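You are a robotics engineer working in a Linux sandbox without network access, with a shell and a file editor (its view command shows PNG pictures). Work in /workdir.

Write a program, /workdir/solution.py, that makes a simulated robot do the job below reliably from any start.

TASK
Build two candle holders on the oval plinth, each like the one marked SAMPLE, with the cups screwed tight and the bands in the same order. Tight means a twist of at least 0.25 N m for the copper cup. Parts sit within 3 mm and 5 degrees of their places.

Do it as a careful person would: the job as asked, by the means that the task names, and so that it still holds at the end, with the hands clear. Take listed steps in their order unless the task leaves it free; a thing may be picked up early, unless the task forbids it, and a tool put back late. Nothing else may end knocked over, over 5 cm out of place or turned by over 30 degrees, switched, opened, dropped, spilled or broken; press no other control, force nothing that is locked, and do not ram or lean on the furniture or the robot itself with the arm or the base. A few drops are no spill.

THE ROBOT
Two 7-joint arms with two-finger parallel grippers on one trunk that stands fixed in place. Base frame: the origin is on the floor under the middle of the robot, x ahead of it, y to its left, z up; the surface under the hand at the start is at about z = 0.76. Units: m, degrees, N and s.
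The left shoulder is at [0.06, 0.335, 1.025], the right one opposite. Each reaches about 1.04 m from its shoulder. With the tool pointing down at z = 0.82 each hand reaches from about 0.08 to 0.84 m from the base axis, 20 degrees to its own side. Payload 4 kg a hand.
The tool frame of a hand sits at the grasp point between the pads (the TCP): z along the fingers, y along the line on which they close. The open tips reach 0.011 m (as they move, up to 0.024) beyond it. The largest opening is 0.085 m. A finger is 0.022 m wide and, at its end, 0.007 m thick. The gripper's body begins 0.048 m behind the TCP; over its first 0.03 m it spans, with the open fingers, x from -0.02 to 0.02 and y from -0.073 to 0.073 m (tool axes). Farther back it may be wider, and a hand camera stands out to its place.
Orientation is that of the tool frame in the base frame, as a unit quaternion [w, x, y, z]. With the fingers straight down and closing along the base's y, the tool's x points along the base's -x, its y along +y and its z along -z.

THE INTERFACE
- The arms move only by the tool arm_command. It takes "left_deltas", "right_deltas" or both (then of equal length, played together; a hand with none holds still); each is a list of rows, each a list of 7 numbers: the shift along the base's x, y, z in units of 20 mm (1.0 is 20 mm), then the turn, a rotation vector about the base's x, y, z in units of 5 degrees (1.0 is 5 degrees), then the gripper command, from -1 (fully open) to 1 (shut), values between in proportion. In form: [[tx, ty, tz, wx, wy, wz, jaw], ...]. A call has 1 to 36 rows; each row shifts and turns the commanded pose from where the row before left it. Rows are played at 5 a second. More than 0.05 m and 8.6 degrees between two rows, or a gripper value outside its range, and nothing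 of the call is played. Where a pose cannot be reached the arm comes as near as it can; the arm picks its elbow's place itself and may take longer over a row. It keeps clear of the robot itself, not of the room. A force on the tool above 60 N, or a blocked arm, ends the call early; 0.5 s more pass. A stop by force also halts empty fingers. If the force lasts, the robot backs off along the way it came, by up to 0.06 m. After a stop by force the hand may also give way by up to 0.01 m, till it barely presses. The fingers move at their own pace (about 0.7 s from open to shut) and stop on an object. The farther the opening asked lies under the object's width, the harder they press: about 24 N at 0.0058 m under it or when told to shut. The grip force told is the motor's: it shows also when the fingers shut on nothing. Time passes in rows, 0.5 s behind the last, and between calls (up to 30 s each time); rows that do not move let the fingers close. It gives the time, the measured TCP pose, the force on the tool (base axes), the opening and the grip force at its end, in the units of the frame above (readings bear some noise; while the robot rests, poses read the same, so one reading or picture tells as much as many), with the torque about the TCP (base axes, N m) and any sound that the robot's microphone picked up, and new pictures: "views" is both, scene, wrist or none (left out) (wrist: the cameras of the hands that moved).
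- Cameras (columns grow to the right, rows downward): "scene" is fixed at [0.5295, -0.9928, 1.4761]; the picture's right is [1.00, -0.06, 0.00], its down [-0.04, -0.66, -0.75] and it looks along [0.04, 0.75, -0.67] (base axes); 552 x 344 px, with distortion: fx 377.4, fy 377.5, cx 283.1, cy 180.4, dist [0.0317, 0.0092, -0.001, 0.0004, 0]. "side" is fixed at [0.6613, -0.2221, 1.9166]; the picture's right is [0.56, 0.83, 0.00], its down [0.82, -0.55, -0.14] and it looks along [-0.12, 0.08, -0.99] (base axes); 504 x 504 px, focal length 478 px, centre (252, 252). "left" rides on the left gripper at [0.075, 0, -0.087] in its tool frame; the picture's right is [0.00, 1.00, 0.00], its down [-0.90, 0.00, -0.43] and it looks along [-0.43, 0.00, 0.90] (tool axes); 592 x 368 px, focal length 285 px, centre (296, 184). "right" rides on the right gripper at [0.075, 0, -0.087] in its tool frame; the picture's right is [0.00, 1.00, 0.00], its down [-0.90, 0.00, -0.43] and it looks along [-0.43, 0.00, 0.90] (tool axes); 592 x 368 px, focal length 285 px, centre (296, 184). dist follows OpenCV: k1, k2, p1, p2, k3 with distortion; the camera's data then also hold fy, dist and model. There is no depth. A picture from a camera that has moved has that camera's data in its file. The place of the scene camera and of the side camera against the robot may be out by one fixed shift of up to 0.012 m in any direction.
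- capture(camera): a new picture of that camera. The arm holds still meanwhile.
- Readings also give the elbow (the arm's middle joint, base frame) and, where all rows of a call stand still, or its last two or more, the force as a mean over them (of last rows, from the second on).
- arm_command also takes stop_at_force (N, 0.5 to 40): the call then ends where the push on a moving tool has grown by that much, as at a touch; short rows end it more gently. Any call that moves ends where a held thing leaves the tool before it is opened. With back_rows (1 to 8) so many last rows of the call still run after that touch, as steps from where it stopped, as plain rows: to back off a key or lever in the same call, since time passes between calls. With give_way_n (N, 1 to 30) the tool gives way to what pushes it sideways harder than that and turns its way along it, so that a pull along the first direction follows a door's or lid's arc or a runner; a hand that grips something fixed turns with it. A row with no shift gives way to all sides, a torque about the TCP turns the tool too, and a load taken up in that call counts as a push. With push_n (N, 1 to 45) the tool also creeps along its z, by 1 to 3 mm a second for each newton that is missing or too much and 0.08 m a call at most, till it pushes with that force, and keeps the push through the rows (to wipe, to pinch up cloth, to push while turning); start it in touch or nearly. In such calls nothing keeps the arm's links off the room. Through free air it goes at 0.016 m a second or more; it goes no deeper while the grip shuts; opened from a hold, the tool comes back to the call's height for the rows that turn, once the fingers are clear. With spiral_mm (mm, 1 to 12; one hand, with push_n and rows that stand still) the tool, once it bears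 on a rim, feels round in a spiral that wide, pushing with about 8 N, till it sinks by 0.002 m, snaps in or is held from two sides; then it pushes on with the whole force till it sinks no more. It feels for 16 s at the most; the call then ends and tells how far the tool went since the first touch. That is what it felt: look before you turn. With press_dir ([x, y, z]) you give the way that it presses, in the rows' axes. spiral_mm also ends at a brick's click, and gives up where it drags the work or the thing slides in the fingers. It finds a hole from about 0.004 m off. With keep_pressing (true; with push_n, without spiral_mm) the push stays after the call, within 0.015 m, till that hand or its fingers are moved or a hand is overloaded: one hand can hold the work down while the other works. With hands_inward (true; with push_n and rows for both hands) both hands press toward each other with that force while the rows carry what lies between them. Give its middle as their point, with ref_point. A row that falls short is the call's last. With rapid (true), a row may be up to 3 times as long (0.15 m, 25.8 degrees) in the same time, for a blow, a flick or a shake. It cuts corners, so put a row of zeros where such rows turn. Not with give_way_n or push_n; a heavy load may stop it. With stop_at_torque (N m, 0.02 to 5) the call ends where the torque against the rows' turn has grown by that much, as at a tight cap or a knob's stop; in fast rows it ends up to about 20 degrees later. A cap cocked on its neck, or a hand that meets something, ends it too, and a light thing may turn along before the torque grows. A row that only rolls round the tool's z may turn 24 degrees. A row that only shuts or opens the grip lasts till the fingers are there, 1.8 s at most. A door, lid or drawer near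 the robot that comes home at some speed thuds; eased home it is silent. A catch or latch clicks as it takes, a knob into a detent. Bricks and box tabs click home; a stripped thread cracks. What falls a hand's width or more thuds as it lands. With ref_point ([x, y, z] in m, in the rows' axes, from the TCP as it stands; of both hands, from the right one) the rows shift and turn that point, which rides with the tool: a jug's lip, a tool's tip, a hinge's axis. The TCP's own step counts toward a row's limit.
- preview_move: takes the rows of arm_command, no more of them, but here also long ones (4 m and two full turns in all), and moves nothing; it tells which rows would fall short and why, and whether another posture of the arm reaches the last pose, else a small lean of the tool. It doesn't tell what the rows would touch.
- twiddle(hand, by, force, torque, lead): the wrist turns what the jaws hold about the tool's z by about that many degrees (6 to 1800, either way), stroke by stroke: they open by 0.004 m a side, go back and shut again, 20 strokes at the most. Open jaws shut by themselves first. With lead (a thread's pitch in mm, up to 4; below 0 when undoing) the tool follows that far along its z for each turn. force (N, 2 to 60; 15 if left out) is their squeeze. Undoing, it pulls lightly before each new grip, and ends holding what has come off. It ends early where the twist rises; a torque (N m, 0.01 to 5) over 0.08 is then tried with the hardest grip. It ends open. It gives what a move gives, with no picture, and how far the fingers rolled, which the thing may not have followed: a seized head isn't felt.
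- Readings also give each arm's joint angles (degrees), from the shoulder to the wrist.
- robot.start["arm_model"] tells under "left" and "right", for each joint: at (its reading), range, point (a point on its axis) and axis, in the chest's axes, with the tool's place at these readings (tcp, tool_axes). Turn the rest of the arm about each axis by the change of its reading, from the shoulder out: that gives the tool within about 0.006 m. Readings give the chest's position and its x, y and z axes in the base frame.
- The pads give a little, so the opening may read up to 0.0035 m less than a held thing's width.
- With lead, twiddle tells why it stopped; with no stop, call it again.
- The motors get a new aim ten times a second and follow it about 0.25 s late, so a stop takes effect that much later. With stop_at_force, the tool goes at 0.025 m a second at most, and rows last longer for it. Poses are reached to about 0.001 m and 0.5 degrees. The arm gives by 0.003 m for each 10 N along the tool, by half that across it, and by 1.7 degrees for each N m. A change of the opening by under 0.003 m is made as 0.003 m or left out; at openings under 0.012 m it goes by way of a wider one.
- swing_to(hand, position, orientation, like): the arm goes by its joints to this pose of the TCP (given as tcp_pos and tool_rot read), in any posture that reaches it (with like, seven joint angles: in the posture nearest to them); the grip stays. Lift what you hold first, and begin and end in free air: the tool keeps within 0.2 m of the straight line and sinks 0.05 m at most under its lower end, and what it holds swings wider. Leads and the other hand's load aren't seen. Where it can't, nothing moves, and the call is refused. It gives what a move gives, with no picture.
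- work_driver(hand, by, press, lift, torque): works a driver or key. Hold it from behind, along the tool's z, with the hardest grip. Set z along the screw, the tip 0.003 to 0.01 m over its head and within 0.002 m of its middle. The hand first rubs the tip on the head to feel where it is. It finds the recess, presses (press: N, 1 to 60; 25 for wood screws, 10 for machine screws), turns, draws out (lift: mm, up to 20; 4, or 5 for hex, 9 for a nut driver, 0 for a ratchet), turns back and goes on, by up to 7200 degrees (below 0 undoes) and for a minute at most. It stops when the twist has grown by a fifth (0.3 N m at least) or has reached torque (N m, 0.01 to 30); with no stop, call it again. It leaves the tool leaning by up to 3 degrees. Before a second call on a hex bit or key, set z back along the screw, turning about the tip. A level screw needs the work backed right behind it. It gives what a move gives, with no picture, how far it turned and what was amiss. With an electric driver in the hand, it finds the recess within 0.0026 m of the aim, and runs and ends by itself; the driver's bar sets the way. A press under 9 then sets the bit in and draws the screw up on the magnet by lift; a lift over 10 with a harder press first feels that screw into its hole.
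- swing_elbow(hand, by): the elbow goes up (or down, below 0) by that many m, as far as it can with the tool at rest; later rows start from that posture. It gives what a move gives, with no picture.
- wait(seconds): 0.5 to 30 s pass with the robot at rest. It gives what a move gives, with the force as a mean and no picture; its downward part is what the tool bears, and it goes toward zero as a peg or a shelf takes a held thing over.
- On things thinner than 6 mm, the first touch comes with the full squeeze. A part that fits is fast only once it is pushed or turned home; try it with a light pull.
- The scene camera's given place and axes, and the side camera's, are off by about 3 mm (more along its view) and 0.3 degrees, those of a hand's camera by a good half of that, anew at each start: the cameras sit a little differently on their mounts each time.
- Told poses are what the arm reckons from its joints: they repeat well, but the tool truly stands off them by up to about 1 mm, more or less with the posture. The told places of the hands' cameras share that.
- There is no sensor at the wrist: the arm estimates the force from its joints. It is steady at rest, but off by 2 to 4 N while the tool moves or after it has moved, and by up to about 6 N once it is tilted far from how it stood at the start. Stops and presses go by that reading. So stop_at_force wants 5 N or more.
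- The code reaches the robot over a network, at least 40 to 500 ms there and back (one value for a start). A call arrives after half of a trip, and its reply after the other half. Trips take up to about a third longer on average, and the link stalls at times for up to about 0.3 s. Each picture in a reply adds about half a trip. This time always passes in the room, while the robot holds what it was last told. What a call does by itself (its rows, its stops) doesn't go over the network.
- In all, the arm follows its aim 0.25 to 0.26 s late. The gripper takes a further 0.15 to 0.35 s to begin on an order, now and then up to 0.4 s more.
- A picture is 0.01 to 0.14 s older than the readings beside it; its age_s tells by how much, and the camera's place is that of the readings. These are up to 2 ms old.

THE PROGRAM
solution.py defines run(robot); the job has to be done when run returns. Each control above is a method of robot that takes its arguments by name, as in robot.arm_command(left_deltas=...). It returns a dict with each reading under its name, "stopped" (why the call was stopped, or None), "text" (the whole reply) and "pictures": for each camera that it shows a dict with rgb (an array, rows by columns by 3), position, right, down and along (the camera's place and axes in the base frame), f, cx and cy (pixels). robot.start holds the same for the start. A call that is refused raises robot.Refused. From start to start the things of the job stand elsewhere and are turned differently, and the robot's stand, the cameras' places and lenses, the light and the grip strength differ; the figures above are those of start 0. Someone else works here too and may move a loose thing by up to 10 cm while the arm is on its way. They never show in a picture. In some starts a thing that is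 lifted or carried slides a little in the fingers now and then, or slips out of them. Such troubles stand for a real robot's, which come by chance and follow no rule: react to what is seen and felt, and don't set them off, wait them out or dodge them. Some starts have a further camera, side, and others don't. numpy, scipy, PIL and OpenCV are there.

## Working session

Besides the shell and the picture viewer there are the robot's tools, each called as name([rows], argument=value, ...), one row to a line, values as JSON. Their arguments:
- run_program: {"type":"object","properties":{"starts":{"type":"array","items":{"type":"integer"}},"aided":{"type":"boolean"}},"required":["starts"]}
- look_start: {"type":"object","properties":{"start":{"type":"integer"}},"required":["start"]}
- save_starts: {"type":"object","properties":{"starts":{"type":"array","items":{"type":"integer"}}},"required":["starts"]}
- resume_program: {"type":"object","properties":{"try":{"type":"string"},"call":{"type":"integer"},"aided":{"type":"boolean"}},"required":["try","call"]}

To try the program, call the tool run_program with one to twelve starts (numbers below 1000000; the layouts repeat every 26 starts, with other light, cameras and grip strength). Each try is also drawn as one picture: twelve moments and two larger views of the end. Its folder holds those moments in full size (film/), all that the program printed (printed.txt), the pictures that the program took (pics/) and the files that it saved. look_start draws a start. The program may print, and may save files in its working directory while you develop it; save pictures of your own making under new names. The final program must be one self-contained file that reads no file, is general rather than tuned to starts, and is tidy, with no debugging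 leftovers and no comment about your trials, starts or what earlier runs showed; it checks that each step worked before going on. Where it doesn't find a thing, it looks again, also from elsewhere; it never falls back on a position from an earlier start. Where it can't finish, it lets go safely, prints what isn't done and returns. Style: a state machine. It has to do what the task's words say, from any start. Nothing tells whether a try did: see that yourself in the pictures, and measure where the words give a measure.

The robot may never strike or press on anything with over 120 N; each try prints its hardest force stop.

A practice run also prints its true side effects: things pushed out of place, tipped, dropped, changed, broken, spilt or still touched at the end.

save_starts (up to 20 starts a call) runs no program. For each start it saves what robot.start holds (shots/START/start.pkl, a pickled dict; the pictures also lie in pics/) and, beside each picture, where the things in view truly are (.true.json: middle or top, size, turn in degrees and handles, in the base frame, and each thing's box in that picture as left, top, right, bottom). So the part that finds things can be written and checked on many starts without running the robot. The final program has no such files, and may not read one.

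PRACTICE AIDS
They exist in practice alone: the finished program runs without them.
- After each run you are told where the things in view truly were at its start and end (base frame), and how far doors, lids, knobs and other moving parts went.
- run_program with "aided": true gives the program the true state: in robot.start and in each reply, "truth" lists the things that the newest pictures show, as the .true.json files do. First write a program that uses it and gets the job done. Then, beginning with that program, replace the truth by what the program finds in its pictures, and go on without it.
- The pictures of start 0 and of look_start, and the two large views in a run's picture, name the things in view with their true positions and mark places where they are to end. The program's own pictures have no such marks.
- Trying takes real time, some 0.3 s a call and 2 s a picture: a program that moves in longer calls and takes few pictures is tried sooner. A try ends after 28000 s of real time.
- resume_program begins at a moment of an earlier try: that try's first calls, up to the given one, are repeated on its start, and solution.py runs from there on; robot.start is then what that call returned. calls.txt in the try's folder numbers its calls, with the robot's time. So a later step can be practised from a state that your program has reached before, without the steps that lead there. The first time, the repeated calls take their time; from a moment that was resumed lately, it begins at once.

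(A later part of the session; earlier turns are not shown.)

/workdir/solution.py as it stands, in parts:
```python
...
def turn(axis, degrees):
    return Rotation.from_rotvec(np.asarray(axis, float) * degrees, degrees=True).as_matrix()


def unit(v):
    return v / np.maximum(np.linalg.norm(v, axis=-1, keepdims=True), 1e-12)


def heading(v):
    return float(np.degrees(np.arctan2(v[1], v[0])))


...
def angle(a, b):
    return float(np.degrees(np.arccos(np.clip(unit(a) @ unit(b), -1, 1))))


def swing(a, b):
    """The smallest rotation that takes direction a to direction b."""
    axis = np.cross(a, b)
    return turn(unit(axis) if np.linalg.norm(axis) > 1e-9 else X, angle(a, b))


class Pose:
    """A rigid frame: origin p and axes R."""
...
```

```bash
cd /workdir
cat > src/f_hand.py <<'E'


# ---------------------------------------------------------------- the hands

OPEN = 0.085
TOOL_LENGTH = 0.3095
MOUNT = Pose([0.075, 0, -0.087], turn(Y, -25.5) @ turn(Z, 90))


def tip_reach(gap):
    """How far the finger tips stand beyond the TCP at this opening."""
    return float(np.sqrt(0.0572 ** 2 - (gap / 2 - 0.005) ** 2) - 0.0332)


class Hand:
    """One arm. A tool pose is made of a place, a direction and a roll; roll 0 has the camera facing outward."""

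    def __init__(self, robot, name, readings):
        self.robot, self.name, self.readings = robot, name, readings
        self.side = 1 if name == "left" else -1
        self.shoulder = np.array([0.06, 0.335 * self.side, 1.025])
        self.opening = OPEN
        self.mount = MOUNT

    def read(self, what):
        return self.readings[f"{self.name}_{what}"]

    @property
    def pose(self):
        return Pose(self.read("tcp_pos"), Rotation.from_quat(np.roll(self.read("tool_rot"), -1)).as_matrix())

    @property
    def gap(self):
        return self.read("finger_gap")

    def outward(self, p):
        return unit((p - self.shoulder) * [1, 1, 0])

    def frame(self, p, along, roll):
        yaw = heading(self.outward(p)) - self.side * roll
        return Pose(p, swing(-Z, along) @ turn(Z, yaw) @ np.diag([1.0, -1, -1]))

    def roll(self, pose):
        yaw = heading(swing(pose.axis, -Z) @ pose.R[:, 0])
        return (self.side * (heading(self.outward(pose.p)) - yaw) + 145) % 360 - 145

    def between(self, start, end, step=0.04, degrees=7.5):
        """Poses from start (left out) to end, rolling the way that the wrist's range allows."""
        rolls = self.roll(start), self.roll(end)
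        spin = rolls[1] - rolls[0] + self.side * (heading(self.outward(start.p)) - heading(self.outward(end.p)))
        n = int(np.ceil(max(np.linalg.norm(end.p - start.p) / step,
                            np.hypot(spin, angle(start.axis, end.axis)) / degrees, 1)))
        return [self.frame(start.p + t * (end.p - start.p), unit(start.axis + t * (end.axis - start.axis)),
                           rolls[0] + t * (rolls[1] - rolls[0])) for t in np.arange(1, n + 1) / n]

    def rows(self, poses):
        rows, last = [], self.pose
        for pose in poses:
            shift = pose.p - last.p
            spin = Rotation.from_matrix(pose.R @ last.R.T).as_rotvec(degrees=True)
            n = int(max(np.linalg.norm(shift) / 0.049, np.linalg.norm(spin) / 8.5)) + 1
            rows += [[*(shift / 0.02 / n), *(spin / 5 / n), 1 - 2 * self.opening / OPEN]] * n
            last = pose
        return [[float(v) for v in row] for row in rows]

    def play(self, poses, rest=0, look=False, **options):
        """Run through the poses, then stand still for some rows. Returns whether nothing stopped the arm."""
        rows = self.rows(poses) + [[0.0] * 6 + [1 - 2 * self.opening / OPEN]] * (rest + look)
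        while rows:
            chunk, rows = rows[:36], rows[36:]
            views = "wrist" if look and not rows else "none"
            self.readings.update(self.robot.arm_command(**{f"{self.name}_deltas": chunk}, views=views, **options))
            if self.readings["stopped"]:
                return False
        return True

    def set_opening(self, opening):
        self.opening = opening
        self.play([], rest=1)
E
cat > exp6.py <<'E'
import pickle
def run(robot):
    R=dict(robot.start); log=[]
    H={n:Hand(robot,n,R) for n in ('left','right')}
    def keep(h,tag): log.append(dict(tag=tag,hand=h.name,pose=(h.pose.p,h.pose.R),gap=h.gap,pic=R['pictures'][h.name],truth=R.get('truth'),q=h.read('joint angles')))
    for h in H.values(): keep(h,'start')
    def camera(h,c,yaw=0):
        Rm=turn(Z,yaw)@turn(Y,-25.5)@np.diag([1.,-1,-1])
        return Pose(np.array(c)-Rm@MOUNT.p,Rm)
    for n,ys in (('left',(0.2,0.42)),('right',(0.0,-0.22,-0.45))):
        h=H[n]
        for y in ys:
            t=camera(h,[0.59,y,1.15]); h.play(h.between(h.pose,t),look=True); keep(h,'survey')
            if np.linalg.norm(h.pose.p-t.p)>0.003: print('short',n,y,h.pose.p-t.p)
    h=H['right']
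    t=h.frame(np.array([0.56,-0.2,1.0]),unit(np.array([0.35,0.05,-1])),160); h.play(h.between(h.pose,t),look=True); keep(h,'sample')
    h.opening=0; h.play([],rest=6,look=True); keep(h,'shut')
    print('grip',h.read('gripper_force'))
    pickle.dump(log,open('log.pkl','wb'))
E
cat src/a_*.py src/f_*.py exp6.py > solution.py; python3 - <<'E'
exec(open('/workdir/tools/dev.py').read())
print(MOUNT.R.T)
h=Hand(None,'right',{}); p=h.frame(np.array([0.5,-0.335,1]),-Z,170); print(p.R,h.roll(p),heading(p.R[:,0]))
print(turn(Y,-25.5)@np.diag([1.,-1,-1])@MOUNT.R)
E
```

```text
[[ 0.      1.      0.    ]
 [-0.9026  0.     -0.4305]
 [-0.4305  0.      0.9026]]
[[-0.9848  0.1736  0.    ]
 [ 0.1736  0.9848  0.    ]
 [ 0.      0.     -1.    ]] 170.0 170.0
[[ 0. -1. -0.]
 [-1. -0.  0.]
 [ 0. -0. -1.]]
```

run_program(starts=[1,2,4,13,17,19,21,24], aided=true)

```text
start 1: the program ran to its end; ended at 26 s after 7 calls; force stops 0; side effects: none; picture: runs/012_start1/film.png
truly, at the start (base frame, m): oval plinth middle [0.64, -0.095, 0.794], turned -90.0 degrees; domed foot middle [0.568, 0.137, 0.77], turned -171.0 degrees; crystal bead middle [0.539, 0.06, 0.771], turned 114.0 degrees; silver rhinestone band middle [0.54, 0.389, 0.769], turned 79.0 degrees; black rhinestone band middle [0.593, 0.273, 0.769], turned 162.0 degrees; pink rhinestone band middle [0.522, -0.044, 0.769], turned 125.0 degrees; silver rhinestone band middle [0.498, 0.253, 0.769], turned 56.0 degrees; pink flameless candle middle [0.715, -0.134, 0.788], turned 170.0 degrees; domed foot middle [0.499, -0.304, 0.77], turned 51.0 degrees; crystal bead middle [0.655, 0.058, 0.771], turned 173.0 degrees; silver rhinestone band middle [0.545, -0.419, 0.769], turned -137.0 degrees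; black rhinestone band middle [0.549, -0.151, 0.769], turned 4.0 degrees; pink rhinestone band middle [0.676, -0.271, 0.769], turned -74.0 degrees; silver rhinestone band middle [0.587, -0.247, 0.769], turned 81.0 degrees; pink flameless candle middle [0.593, -0.497, 0.788], turned -4.0 degrees; copper cup middle [0.718, 0.164, 0.787], turned 67.0 degrees
truly, at the end (base frame, m): oval plinth middle [0.64, -0.095, 0.794], turned -90.0 degrees; domed foot middle [0.568, 0.137, 0.77], turned -171.0 degrees; crystal bead middle [0.539, 0.06, 0.771], turned 114.0 degrees; silver rhinestone band middle [0.54, 0.389, 0.769], turned 79.0 degrees; black rhinestone band middle [0.593, 0.273, 0.769], turned 162.0 degrees; pink rhinestone band middle [0.522, -0.044, 0.769], turned 125.0 degrees; silver rhinestone band middle [0.498, 0.253, 0.769], turned 56.0 degrees; pink flameless candle middle [0.715, -0.134, 0.788], turned 170.0 degrees; domed foot middle [0.499, -0.304, 0.77], turned 51.0 degrees; crystal bead middle [0.655, 0.058, 0.771], turned 173.0 degrees; silver rhinestone band middle [0.545, -0.419, 0.769], turned -137.0 degrees; black rhinestone band middle [0.549, -0.151, 0.769], turned 4.0 degrees; pink rhinestone band middle [0.676, -0.271, 0.769], turned -74.0 degrees; silver rhinestone band middle [0.587, -0.247, 0.769], turned 81.0 degrees; pink flameless candle middle [0.593, -0.497, 0.788], turned -4.0 degrees; copper cup middle [0.718, 0.164, 0.787], turned 67.0 degrees
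grip 26.9

start 2: the program ran to its end; ended at 27 s after 7 calls; force stops 0; side effects: none; picture: runs/012_start2/film.png
truly, at the start (base frame, m): oval plinth middle [0.731, -0.137, 0.794], turned -91.0 degrees; domed foot middle [0.709, 0.305, 0.77], turned -87.0 degrees; crystal bead middle [0.624, -0.051, 0.771], turned 164.0 degrees; silver rhinestone band middle [0.544, -0.001, 0.769], turned -133.0 degrees; black rhinestone band middle [0.733, 0.046, 0.769], turned 14.0 degrees; pink rhinestone band middle [0.579, 0.105, 0.769], turned -81.0 degrees; silver rhinestone band middle [0.59, 0.233, 0.769], turned -123.0 degrees; pink flameless candle middle [0.656, 0.046, 0.788], turned -56.0 degrees; domed foot middle [0.545, -0.385, 0.77], turned -88.0 degrees; crystal bead middle [0.602, -0.24, 0.771], turned -172.0 degrees; silver rhinestone band middle [0.748, -0.434, 0.769], turned 45.0 degrees; black rhinestone band middle [0.654, -0.41, 0.769], turned -162.0 degrees; pink rhinestone band middle [0.748, -0.316, 0.769], turned -37.0 degrees; silver rhinestone band middle [0.543, -0.464, 0.769], turned -175.0 degrees; pink flameless candle middle [0.645, -0.303, 0.788], turned 38.0 degrees; copper cup middle [0.756, 0.224, 0.787], turned -4.0 degrees
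truly, at the end (base frame, m): oval plinth middle [0.731, -0.137, 0.794], turned -91.0 degrees; domed foot middle [0.709, 0.305, 0.77], turned -87.0 degrees; crystal bead middle [0.624, -0.051, 0.771], turned 164.0 degrees; silver rhinestone band middle [0.544, -0.001, 0.769], turned -133.0 degrees; black rhinestone band middle [0.733, 0.046, 0.769], turned 14.0 degrees; pink rhinestone band middle [0.579, 0.105, 0.769], turned -81.0 degrees; silver rhinestone band middle [0.59, 0.233, 0.769], turned -123.0 degrees; pink flameless candle middle [0.656, 0.046, 0.788], turned -56.0 degrees; domed foot middle [0.545, -0.385, 0.77], turned -88.0 degrees; crystal bead middle [0.602, -0.24, 0.771], turned -172.0 degrees; silver rhinestone band middle [0.748, -0.434, 0.769], turned 45.0 degrees; black rhinestone band middle [0.654, -0.41, 0.769], turned -162.0 degrees; pink rhinestone band middle [0.748, -0.316, 0.769], turned -37.0 degrees; silver rhinestone band middle [0.543, -0.464, 0.769], turned -175.0 degrees; pink flameless candle middle [0.645, -0.303, 0.788], turned 38.0 degrees; copper cup middle [0.756, 0.224, 0.787], turned -4.0 degrees
grip 20.8

start 4: the program ran to its end; ended at 27 s after 7 calls; force stops 0; side effects: none; picture: runs/012_start4/film.png
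truly, at the start (base frame, m): oval plinth middle [0.691, 0.033, 0.794], turned -179.0 degrees; domed foot middle [0.667, 0.33, 0.77], turned -10.0 degrees; crystal bead middle [0.55, 0.024, 0.771], turned -41.0 degrees; silver rhinestone band middle [0.735, 0.479, 0.769], turned -157.0 degrees; black rhinestone band middle [0.679, 0.152, 0.769], turned 75.0 degrees; pink rhinestone band middle [0.609, 0.443, 0.769], turned 69.0 degrees; silver rhinestone band middle [0.586, 0.324, 0.769], turned 176.0 degrees; pink flameless candle middle [0.584, 0.153, 0.788], turned -162.0 degrees; domed foot middle [0.768, -0.071, 0.77], turned 173.0 degrees; crystal bead middle [0.672, -0.313, 0.771], turned 56.0 degrees; silver rhinestone band middle [0.524, -0.149, 0.769], turned -91.0 degrees; black rhinestone band middle [0.664, -0.091, 0.769], turned 28.0 degrees; pink rhinestone band middle [0.516, -0.063, 0.769], turned -157.0 degrees; silver rhinestone band middle [0.581, -0.262, 0.769], turned -81.0 degrees; pink flameless candle middle [0.63, -0.186, 0.788], turned 175.0 degrees; copper cup middle [0.786, 0.306, 0.787], turned -134.0 degrees
truly, at the end (base frame, m): oval plinth middle [0.691, 0.033, 0.794], turned -179.0 degrees; domed foot middle [0.667, 0.33, 0.77], turned -10.0 degrees; crystal bead middle [0.55, 0.024, 0.771], turned -41.0 degrees; silver rhinestone band middle [0.735, 0.479, 0.769], turned -157.0 degrees; black rhinestone band middle [0.679, 0.152, 0.769], turned 75.0 degrees; pink rhinestone band middle [0.609, 0.443, 0.769], turned 69.0 degrees; silver rhinestone band middle [0.586, 0.324, 0.769], turned 176.0 degrees; pink flameless candle middle [0.584, 0.153, 0.788], turned -162.0 degrees; domed foot middle [0.768, -0.071, 0.77],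 turned 173.0 degrees; crystal bead middle [0.672, -0.313, 0.771], turned 56.0 degrees; silver rhinestone band middle [0.524, -0.149, 0.769], turned -91.0 degrees; black rhinestone band middle [0.664, -0.091, 0.769], turned 28.0 degrees; pink rhinestone band middle [0.516, -0.063, 0.769], turned -157.0 degrees; silver rhinestone band middle [0.581, -0.262, 0.769], turned -81.0 degrees; pink flameless candle middle [0.63, -0.186, 0.788], turned 175.0 degrees; copper cup middle [0.786, 0.306, 0.787], turned -134.0 degrees
grip 20.2

start 13: the program ran to its end; ended at 29 s after 7 calls; force stops 0; side effects: none; picture: runs/012_start13/film.png
truly, at the start (base frame, m): oval plinth middle [0.614, -0.059, 0.794], turned -87.0 degrees; domed foot middle [0.634, 0.172, 0.77], turned 150.0 degrees; crystal bead middle [0.414, -0.064, 0.771], turned -131.0 degrees; silver rhinestone band middle [0.431, 0.332, 0.769], turned -33.0 degrees; black rhinestone band middle [0.625, 0.311, 0.769], turned -47.0 degrees; pink rhinestone band middle [0.517, 0.222, 0.769], turned -117.0 degrees; silver rhinestone band middle [0.551, 0.432, 0.769], turned 91.0 degrees; pink flameless candle middle [0.526, -0.038, 0.788], turned -62.0 degrees; domed foot middle [0.487, -0.314, 0.77], turned -2.0 degrees; crystal bead middle [0.509, -0.113, 0.771], turned 58.0 degrees; silver rhinestone band middle [0.589, -0.438, 0.769], turned 108.0 degrees; black rhinestone band middle [0.457, -0.187, 0.769], turned -99.0 degrees; pink rhinestone band middle [0.655, -0.212, 0.769], turned -84.0 degrees; silver rhinestone band middle [0.489, -0.449, 0.769], turned -8.0 degrees; pink flameless candle middle [0.636, -0.299, 0.788], turned 65.0 degrees; copper cup middle [0.511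, 0.092, 0.787], turned 83.0 degrees
truly, at the end (base frame, m): oval plinth middle [0.614, -0.059, 0.794], turned -87.0 degrees; domed foot middle [0.634, 0.172, 0.77], turned 150.0 degrees; crystal bead middle [0.414, -0.064, 0.771], turned -131.0 degrees; silver rhinestone band middle [0.431, 0.332, 0.769], turned -33.0 degrees; black rhinestone band middle [0.625, 0.311, 0.769], turned -47.0 degrees; pink rhinestone band middle [0.517, 0.222, 0.769], turned -117.0 degrees; silver rhinestone band middle [0.551, 0.432, 0.769], turned 91.0 degrees; pink flameless candle middle [0.526, -0.038, 0.788], turned -62.0 degrees; domed foot middle [0.487, -0.314, 0.77], turned -2.0 degrees; crystal bead middle [0.509, -0.113, 0.771], turned 58.0 degrees; silver rhinestone band middle [0.589, -0.438, 0.769], turned 108.0 degrees; black rhinestone band middle [0.457, -0.187, 0.769], turned -99.0 degrees; pink rhinestone band middle [0.655, -0.212, 0.769], turned -84.0 degrees; silver rhinestone band middle [0.489, -0.449, 0.769], turned -8.0 degrees; pink flameless candle middle [0.636, -0.299, 0.788], turned 65.0 degrees; copper cup middle [0.511, 0.092, 0.787], turned 83.0 degrees
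grip 31.1

start 17: the program ran to its end; ended at 27 s after 7 calls; force stops 0; side effects: none; picture: runs/012_start17/film.png
truly, at the start (base frame, m): oval plinth middle [0.72, -0.143, 0.794], turned -90.0 degrees; domed foot middle [0.656, 0.089, 0.77], turned 25.0 degrees; crystal bead middle [0.609, -0.205, 0.771], turned -67.0 degrees; silver rhinestone band middle [0.563, 0.092, 0.769], turned -27.0 degrees; black rhinestone band middle [0.759, 0.094, 0.769], turned -80.0 degrees; pink rhinestone band middle [0.566, 0.234, 0.769], turned -168.0 degrees; silver rhinestone band middle [0.593, 0.33, 0.769], turned 132.0 degrees; pink flameless candle middle [0.612, -0.041, 0.788], turned -117.0 degrees; domed foot middle [0.539, -0.436, 0.77], turned -9.0 degrees; crystal bead middle [0.618, -0.143, 0.771], turned 87.0 degrees; silver rhinestone band middle [0.662, -0.538, 0.769], turned 52.0 degrees; black rhinestone band middle [0.66, -0.335, 0.769], turned 168.0 degrees; pink rhinestone band middle [0.741, -0.302, 0.769], turned -92.0 degrees; silver rhinestone band middle [0.566, -0.345, 0.769], turned 43.0 degrees; pink flameless candle middle [0.549, -0.131, 0.788], turned 54.0 degrees; copper cup middle [0.703, 0.193, 0.787], turned 176.0 degrees
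truly, at the end (base frame, m): oval plinth middle [0.72, -0.143, 0.794], turned -90.0 degrees; domed foot middle [0.656, 0.089, 0.77], turned 25.0 degrees; crystal bead middle [0.609, -0.205, 0.771], turned -67.0 degrees; silver rhinestone band middle [0.563, 0.092, 0.769], turned -27.0 degrees; black rhinestone band middle [0.759, 0.094, 0.769], turned -80.0 degrees; pink rhinestone band middle [0.566, 0.234, 0.769], turned -168.0 degrees; silver rhinestone band middle [0.593, 0.33, 0.769], turned 132.0 degrees; pink flameless candle middle [0.612, -0.041, 0.788], turned -117.0 degrees; domed foot middle [0.539, -0.436, 0.77], turned -9.0 degrees; crystal bead middle [0.618, -0.143, 0.771], turned 87.0 degrees; silver rhinestone band middle [0.662, -0.538, 0.769], turned 52.0 degrees; black rhinestone band middle [0.66, -0.335, 0.769], turned 168.0 degrees; pink rhinestone band middle [0.741, -0.302, 0.769], turned -92.0 degrees; silver rhinestone band middle [0.566, -0.345, 0.769], turned 43.0 degrees; pink flameless candle middle [0.549, -0.131, 0.788], turned 54.0 degrees; copper cup middle [0.703, 0.193, 0.787], turned 176.0 degrees
grip 32.1

start 19: the program ran to its end; ended at 27 s after 7 calls; force stops 0; side effects: none; picture: runs/012_start19/film.png
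truly, at the start (base frame, m): oval plinth middle [0.729, -0.03, 0.794], turned -94.0 degrees; domed foot middle [0.642, 0.174, 0.77], turned 142.0 degrees; crystal bead middle [0.609, -0.038, 0.771], turned 0.0 degrees; silver rhinestone band middle [0.541, 0.224, 0.769], turned 59.0 degrees; black rhinestone band middle [0.752, 0.12, 0.769], turned -90.0 degrees; pink rhinestone band middle [0.747, 0.23, 0.769], turned -145.0 degrees; silver rhinestone band middle [0.687, 0.344, 0.769], turned -155.0 degrees; pink flameless candle middle [0.585, 0.033, 0.788], turned -80.0 degrees; domed foot middle [0.66, -0.421, 0.77], turned -143.0 degrees; crystal bead middle [0.544, -0.341, 0.771], turned 45.0 degrees; silver rhinestone band middle [0.637, -0.293, 0.769], turned -166.0 degrees; black rhinestone band middle [0.567, -0.202, 0.769], turned -85.0 degrees; pink rhinestone band middle [0.728, -0.184, 0.769], turned -105.0 degrees; silver rhinestone band middle [0.754, -0.425, 0.769], turned -15.0 degrees; pink flameless candle middle [0.639, -0.191, 0.788], turned -102.0 degrees; copper cup middle [0.582, 0.362, 0.787], turned 81.0 degrees
truly, at the end (base frame, m): oval plinth middle [0.729, -0.03, 0.794], turned -94.0 degrees; domed foot middle [0.642, 0.174, 0.77], turned 142.0 degrees; crystal bead middle [0.609, -0.038, 0.771], turned 0.0 degrees; silver rhinestone band middle [0.541, 0.224, 0.769], turned 59.0 degrees; black rhinestone band middle [0.752, 0.12, 0.769], turned -90.0 degrees; pink rhinestone band middle [0.747, 0.23, 0.769], turned -145.0 degrees; silver rhinestone band middle [0.687, 0.344, 0.769], turned -155.0 degrees; pink flameless candle middle [0.585, 0.033, 0.788], turned -80.0 degrees; domed foot middle [0.66, -0.421, 0.77], turned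 -143.0 degrees; crystal bead middle [0.544, -0.341, 0.771], turned 45.0 degrees; silver rhinestone band middle [0.637, -0.293, 0.769], turned -166.0 degrees; black rhinestone band middle [0.567, -0.202, 0.769], turned -85.0 degrees; pink rhinestone band middle [0.728, -0.184, 0.769], turned -105.0 degrees; silver rhinestone band middle [0.754, -0.425, 0.769], turned -15.0 degrees; pink flameless candle middle [0.639, -0.191, 0.788], turned -102.0 degrees; copper cup middle [0.582, 0.362, 0.787], turned 81.0 degrees
grip 17.4

start 21: the program ran to its end; ended at 27 s after 7 calls; force stops 0; side effects: none; picture: runs/012_start21/film.png
truly, at the start (base frame, m): oval plinth middle [0.61, -0.115, 0.794], turned -92.0 degrees; domed foot middle [0.621, 0.17, 0.77], turned 20.0 degrees; crystal bead middle [0.509, -0.018, 0.771], turned -36.0 degrees; silver rhinestone band middle [0.6, 0.367, 0.769], turned -144.0 degrees; black rhinestone band middle [0.618, 0.033, 0.769], turned -91.0 degrees; pink rhinestone band middle [0.502, 0.14, 0.769], turned -154.0 degrees; silver rhinestone band middle [0.489, 0.357, 0.769], turned -141.0 degrees; pink flameless candle middle [0.494, -0.107, 0.788], turned 25.0 degrees; domed foot middle [0.637, -0.323, 0.77], turned 79.0 degrees; crystal bead middle [0.541, -0.271, 0.771], turned 36.0 degrees; silver rhinestone band middle [0.455, -0.386, 0.769], turned -76.0 degrees; black rhinestone band middle [0.553, -0.491, 0.769], turned 69.0 degrees; pink rhinestone band middle [0.505, -0.184, 0.769], turned 0.0 degrees; silver rhinestone band middle [0.458, -0.475, 0.769], turned -9.0 degrees; pink flameless candle middle [0.469, -0.279, 0.788], turned 73.0 degrees; copper cup middle [0.55, 0.248, 0.787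], turned -175.0 degrees
truly, at the end (base frame, m): oval plinth middle [0.61, -0.115, 0.794], turned -92.0 degrees; domed foot middle [0.621, 0.17, 0.77], turned 20.0 degrees; crystal bead middle [0.509, -0.018, 0.771], turned -36.0 degrees; silver rhinestone band middle [0.6, 0.367, 0.769], turned -144.0 degrees; black rhinestone band middle [0.618, 0.033, 0.769], turned -91.0 degrees; pink rhinestone band middle [0.502, 0.14, 0.769], turned -154.0 degrees; silver rhinestone band middle [0.489, 0.357, 0.769], turned -141.0 degrees; pink flameless candle middle [0.494, -0.107, 0.788], turned 25.0 degrees; domed foot middle [0.637, -0.323, 0.77], turned 79.0 degrees; crystal bead middle [0.541, -0.271, 0.771], turned 36.0 degrees; silver rhinestone band middle [0.455, -0.386, 0.769], turned -76.0 degrees; black rhinestone band middle [0.553, -0.491, 0.769], turned 69.0 degrees; pink rhinestone band middle [0.505, -0.184, 0.769], turned 0.0 degrees; silver rhinestone band middle [0.458, -0.475, 0.769], turned -9.0 degrees; pink flameless candle middle [0.469, -0.279, 0.788], turned 73.0 degrees; copper cup middle [0.55, 0.248, 0.787], turned -175.0 degrees
grip 28.7

start 24: the program ran to its end; ended at 27 s after 7 calls; force stops 0; side effects: none; picture: runs/012_start24/film.png
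truly, at the start (base frame, m): oval plinth middle [0.64, -0.045, 0.794], turned -90.0 degrees; domed foot middle [0.572, 0.181, 0.77], turned 84.0 degrees; crystal bead middle [0.696, 0.111, 0.771], turned 154.0 degrees; silver rhinestone band middle [0.574, 0.321, 0.769], turned 101.0 degrees; black rhinestone band middle [0.694, 0.229, 0.769], turned -167.0 degrees; pink rhinestone band middle [0.506, 0.094, 0.769], turned 102.0 degrees; silver rhinestone band middle [0.627, 0.418, 0.769], turned 127.0 degrees; pink flameless candle middle [0.503, 0.238, 0.788], turned 9.0 degrees; domed foot middle [0.617, -0.309, 0.77], turned -54.0 degrees; crystal bead middle [0.623, -0.215, 0.771], turned 151.0 degrees; silver rhinestone band middle [0.697, -0.192, 0.769], turned -179.0 degrees; black rhinestone band middle [0.477, -0.132, 0.769], turned -66.0 degrees; pink rhinestone band middle [0.524, -0.339, 0.769], turned 96.0 degrees; silver rhinestone band middle [0.537, -0.429, 0.769], turned 16.0 degrees; pink flameless candle middle [0.692, -0.444, 0.788], turned -77.0 degrees; copper cup middle [0.529, -0.011, 0.787], turned -177.0 degrees
truly, at the end (base frame, m): oval plinth middle [0.64, -0.045, 0.794], turned -90.0 degrees; domed foot middle [0.572, 0.181, 0.77], turned 84.0 degrees; crystal bead middle [0.696, 0.111, 0.771], turned 154.0 degrees; silver rhinestone band middle [0.574, 0.321, 0.769], turned 101.0 degrees; black rhinestone band middle [0.694, 0.229, 0.769], turned -167.0 degrees; pink rhinestone band middle [0.506, 0.094, 0.769], turned 102.0 degrees; silver rhinestone band middle [0.627, 0.418, 0.769], turned 127.0 degrees; pink flameless candle middle [0.503, 0.238, 0.788], turned 9.0 degrees; domed foot middle [0.617, -0.309, 0.77],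 turned -54.0 degrees; crystal bead middle [0.623, -0.215, 0.771], turned 151.0 degrees; silver rhinestone band middle [0.697, -0.192, 0.769], turned -179.0 degrees; black rhinestone band middle [0.477, -0.132, 0.769], turned -66.0 degrees; pink rhinestone band middle [0.524, -0.339, 0.769], turned 96.0 degrees; silver rhinestone band middle [0.537, -0.429, 0.769], turned 16.0 degrees; pink flameless candle middle [0.692, -0.444, 0.788], turned -77.0 degrees; copper cup middle [0.529, -0.011, 0.787], turned -177.0 degrees
grip 31.5
```

```bash
cd /workdir; ls runs
```

```text
003_start1
004_start0
005_start0
006_start0
007_start0
008_start0
009_start0
010_start0
011_start0
012_start1
012_start13
012_start17
012_start19
012_start2
012_start21
012_start24
012_start4
```

```bash
cd /workdir && ls && wc -l src/* tools/*
```

```text
exp1.py
exp2.py
exp3.py
exp4.py
exp5.py
exp6.py
pics
runs
shots
solution.py
src
start0
tools
view
   63 src/a_geometry.py
   79 src/b_shapes.py
   92 src/c_view.py
   79 src/f_hand.py
   13 tools/camchk.py
   27 tools/dev.py
   53 tools/explib.py
   16 tools/grid.py
    6 tools/layouts.py
   15 tools/mont.py
   14 tools/sheet.py
   13 tools/summ.py
  470 total
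```

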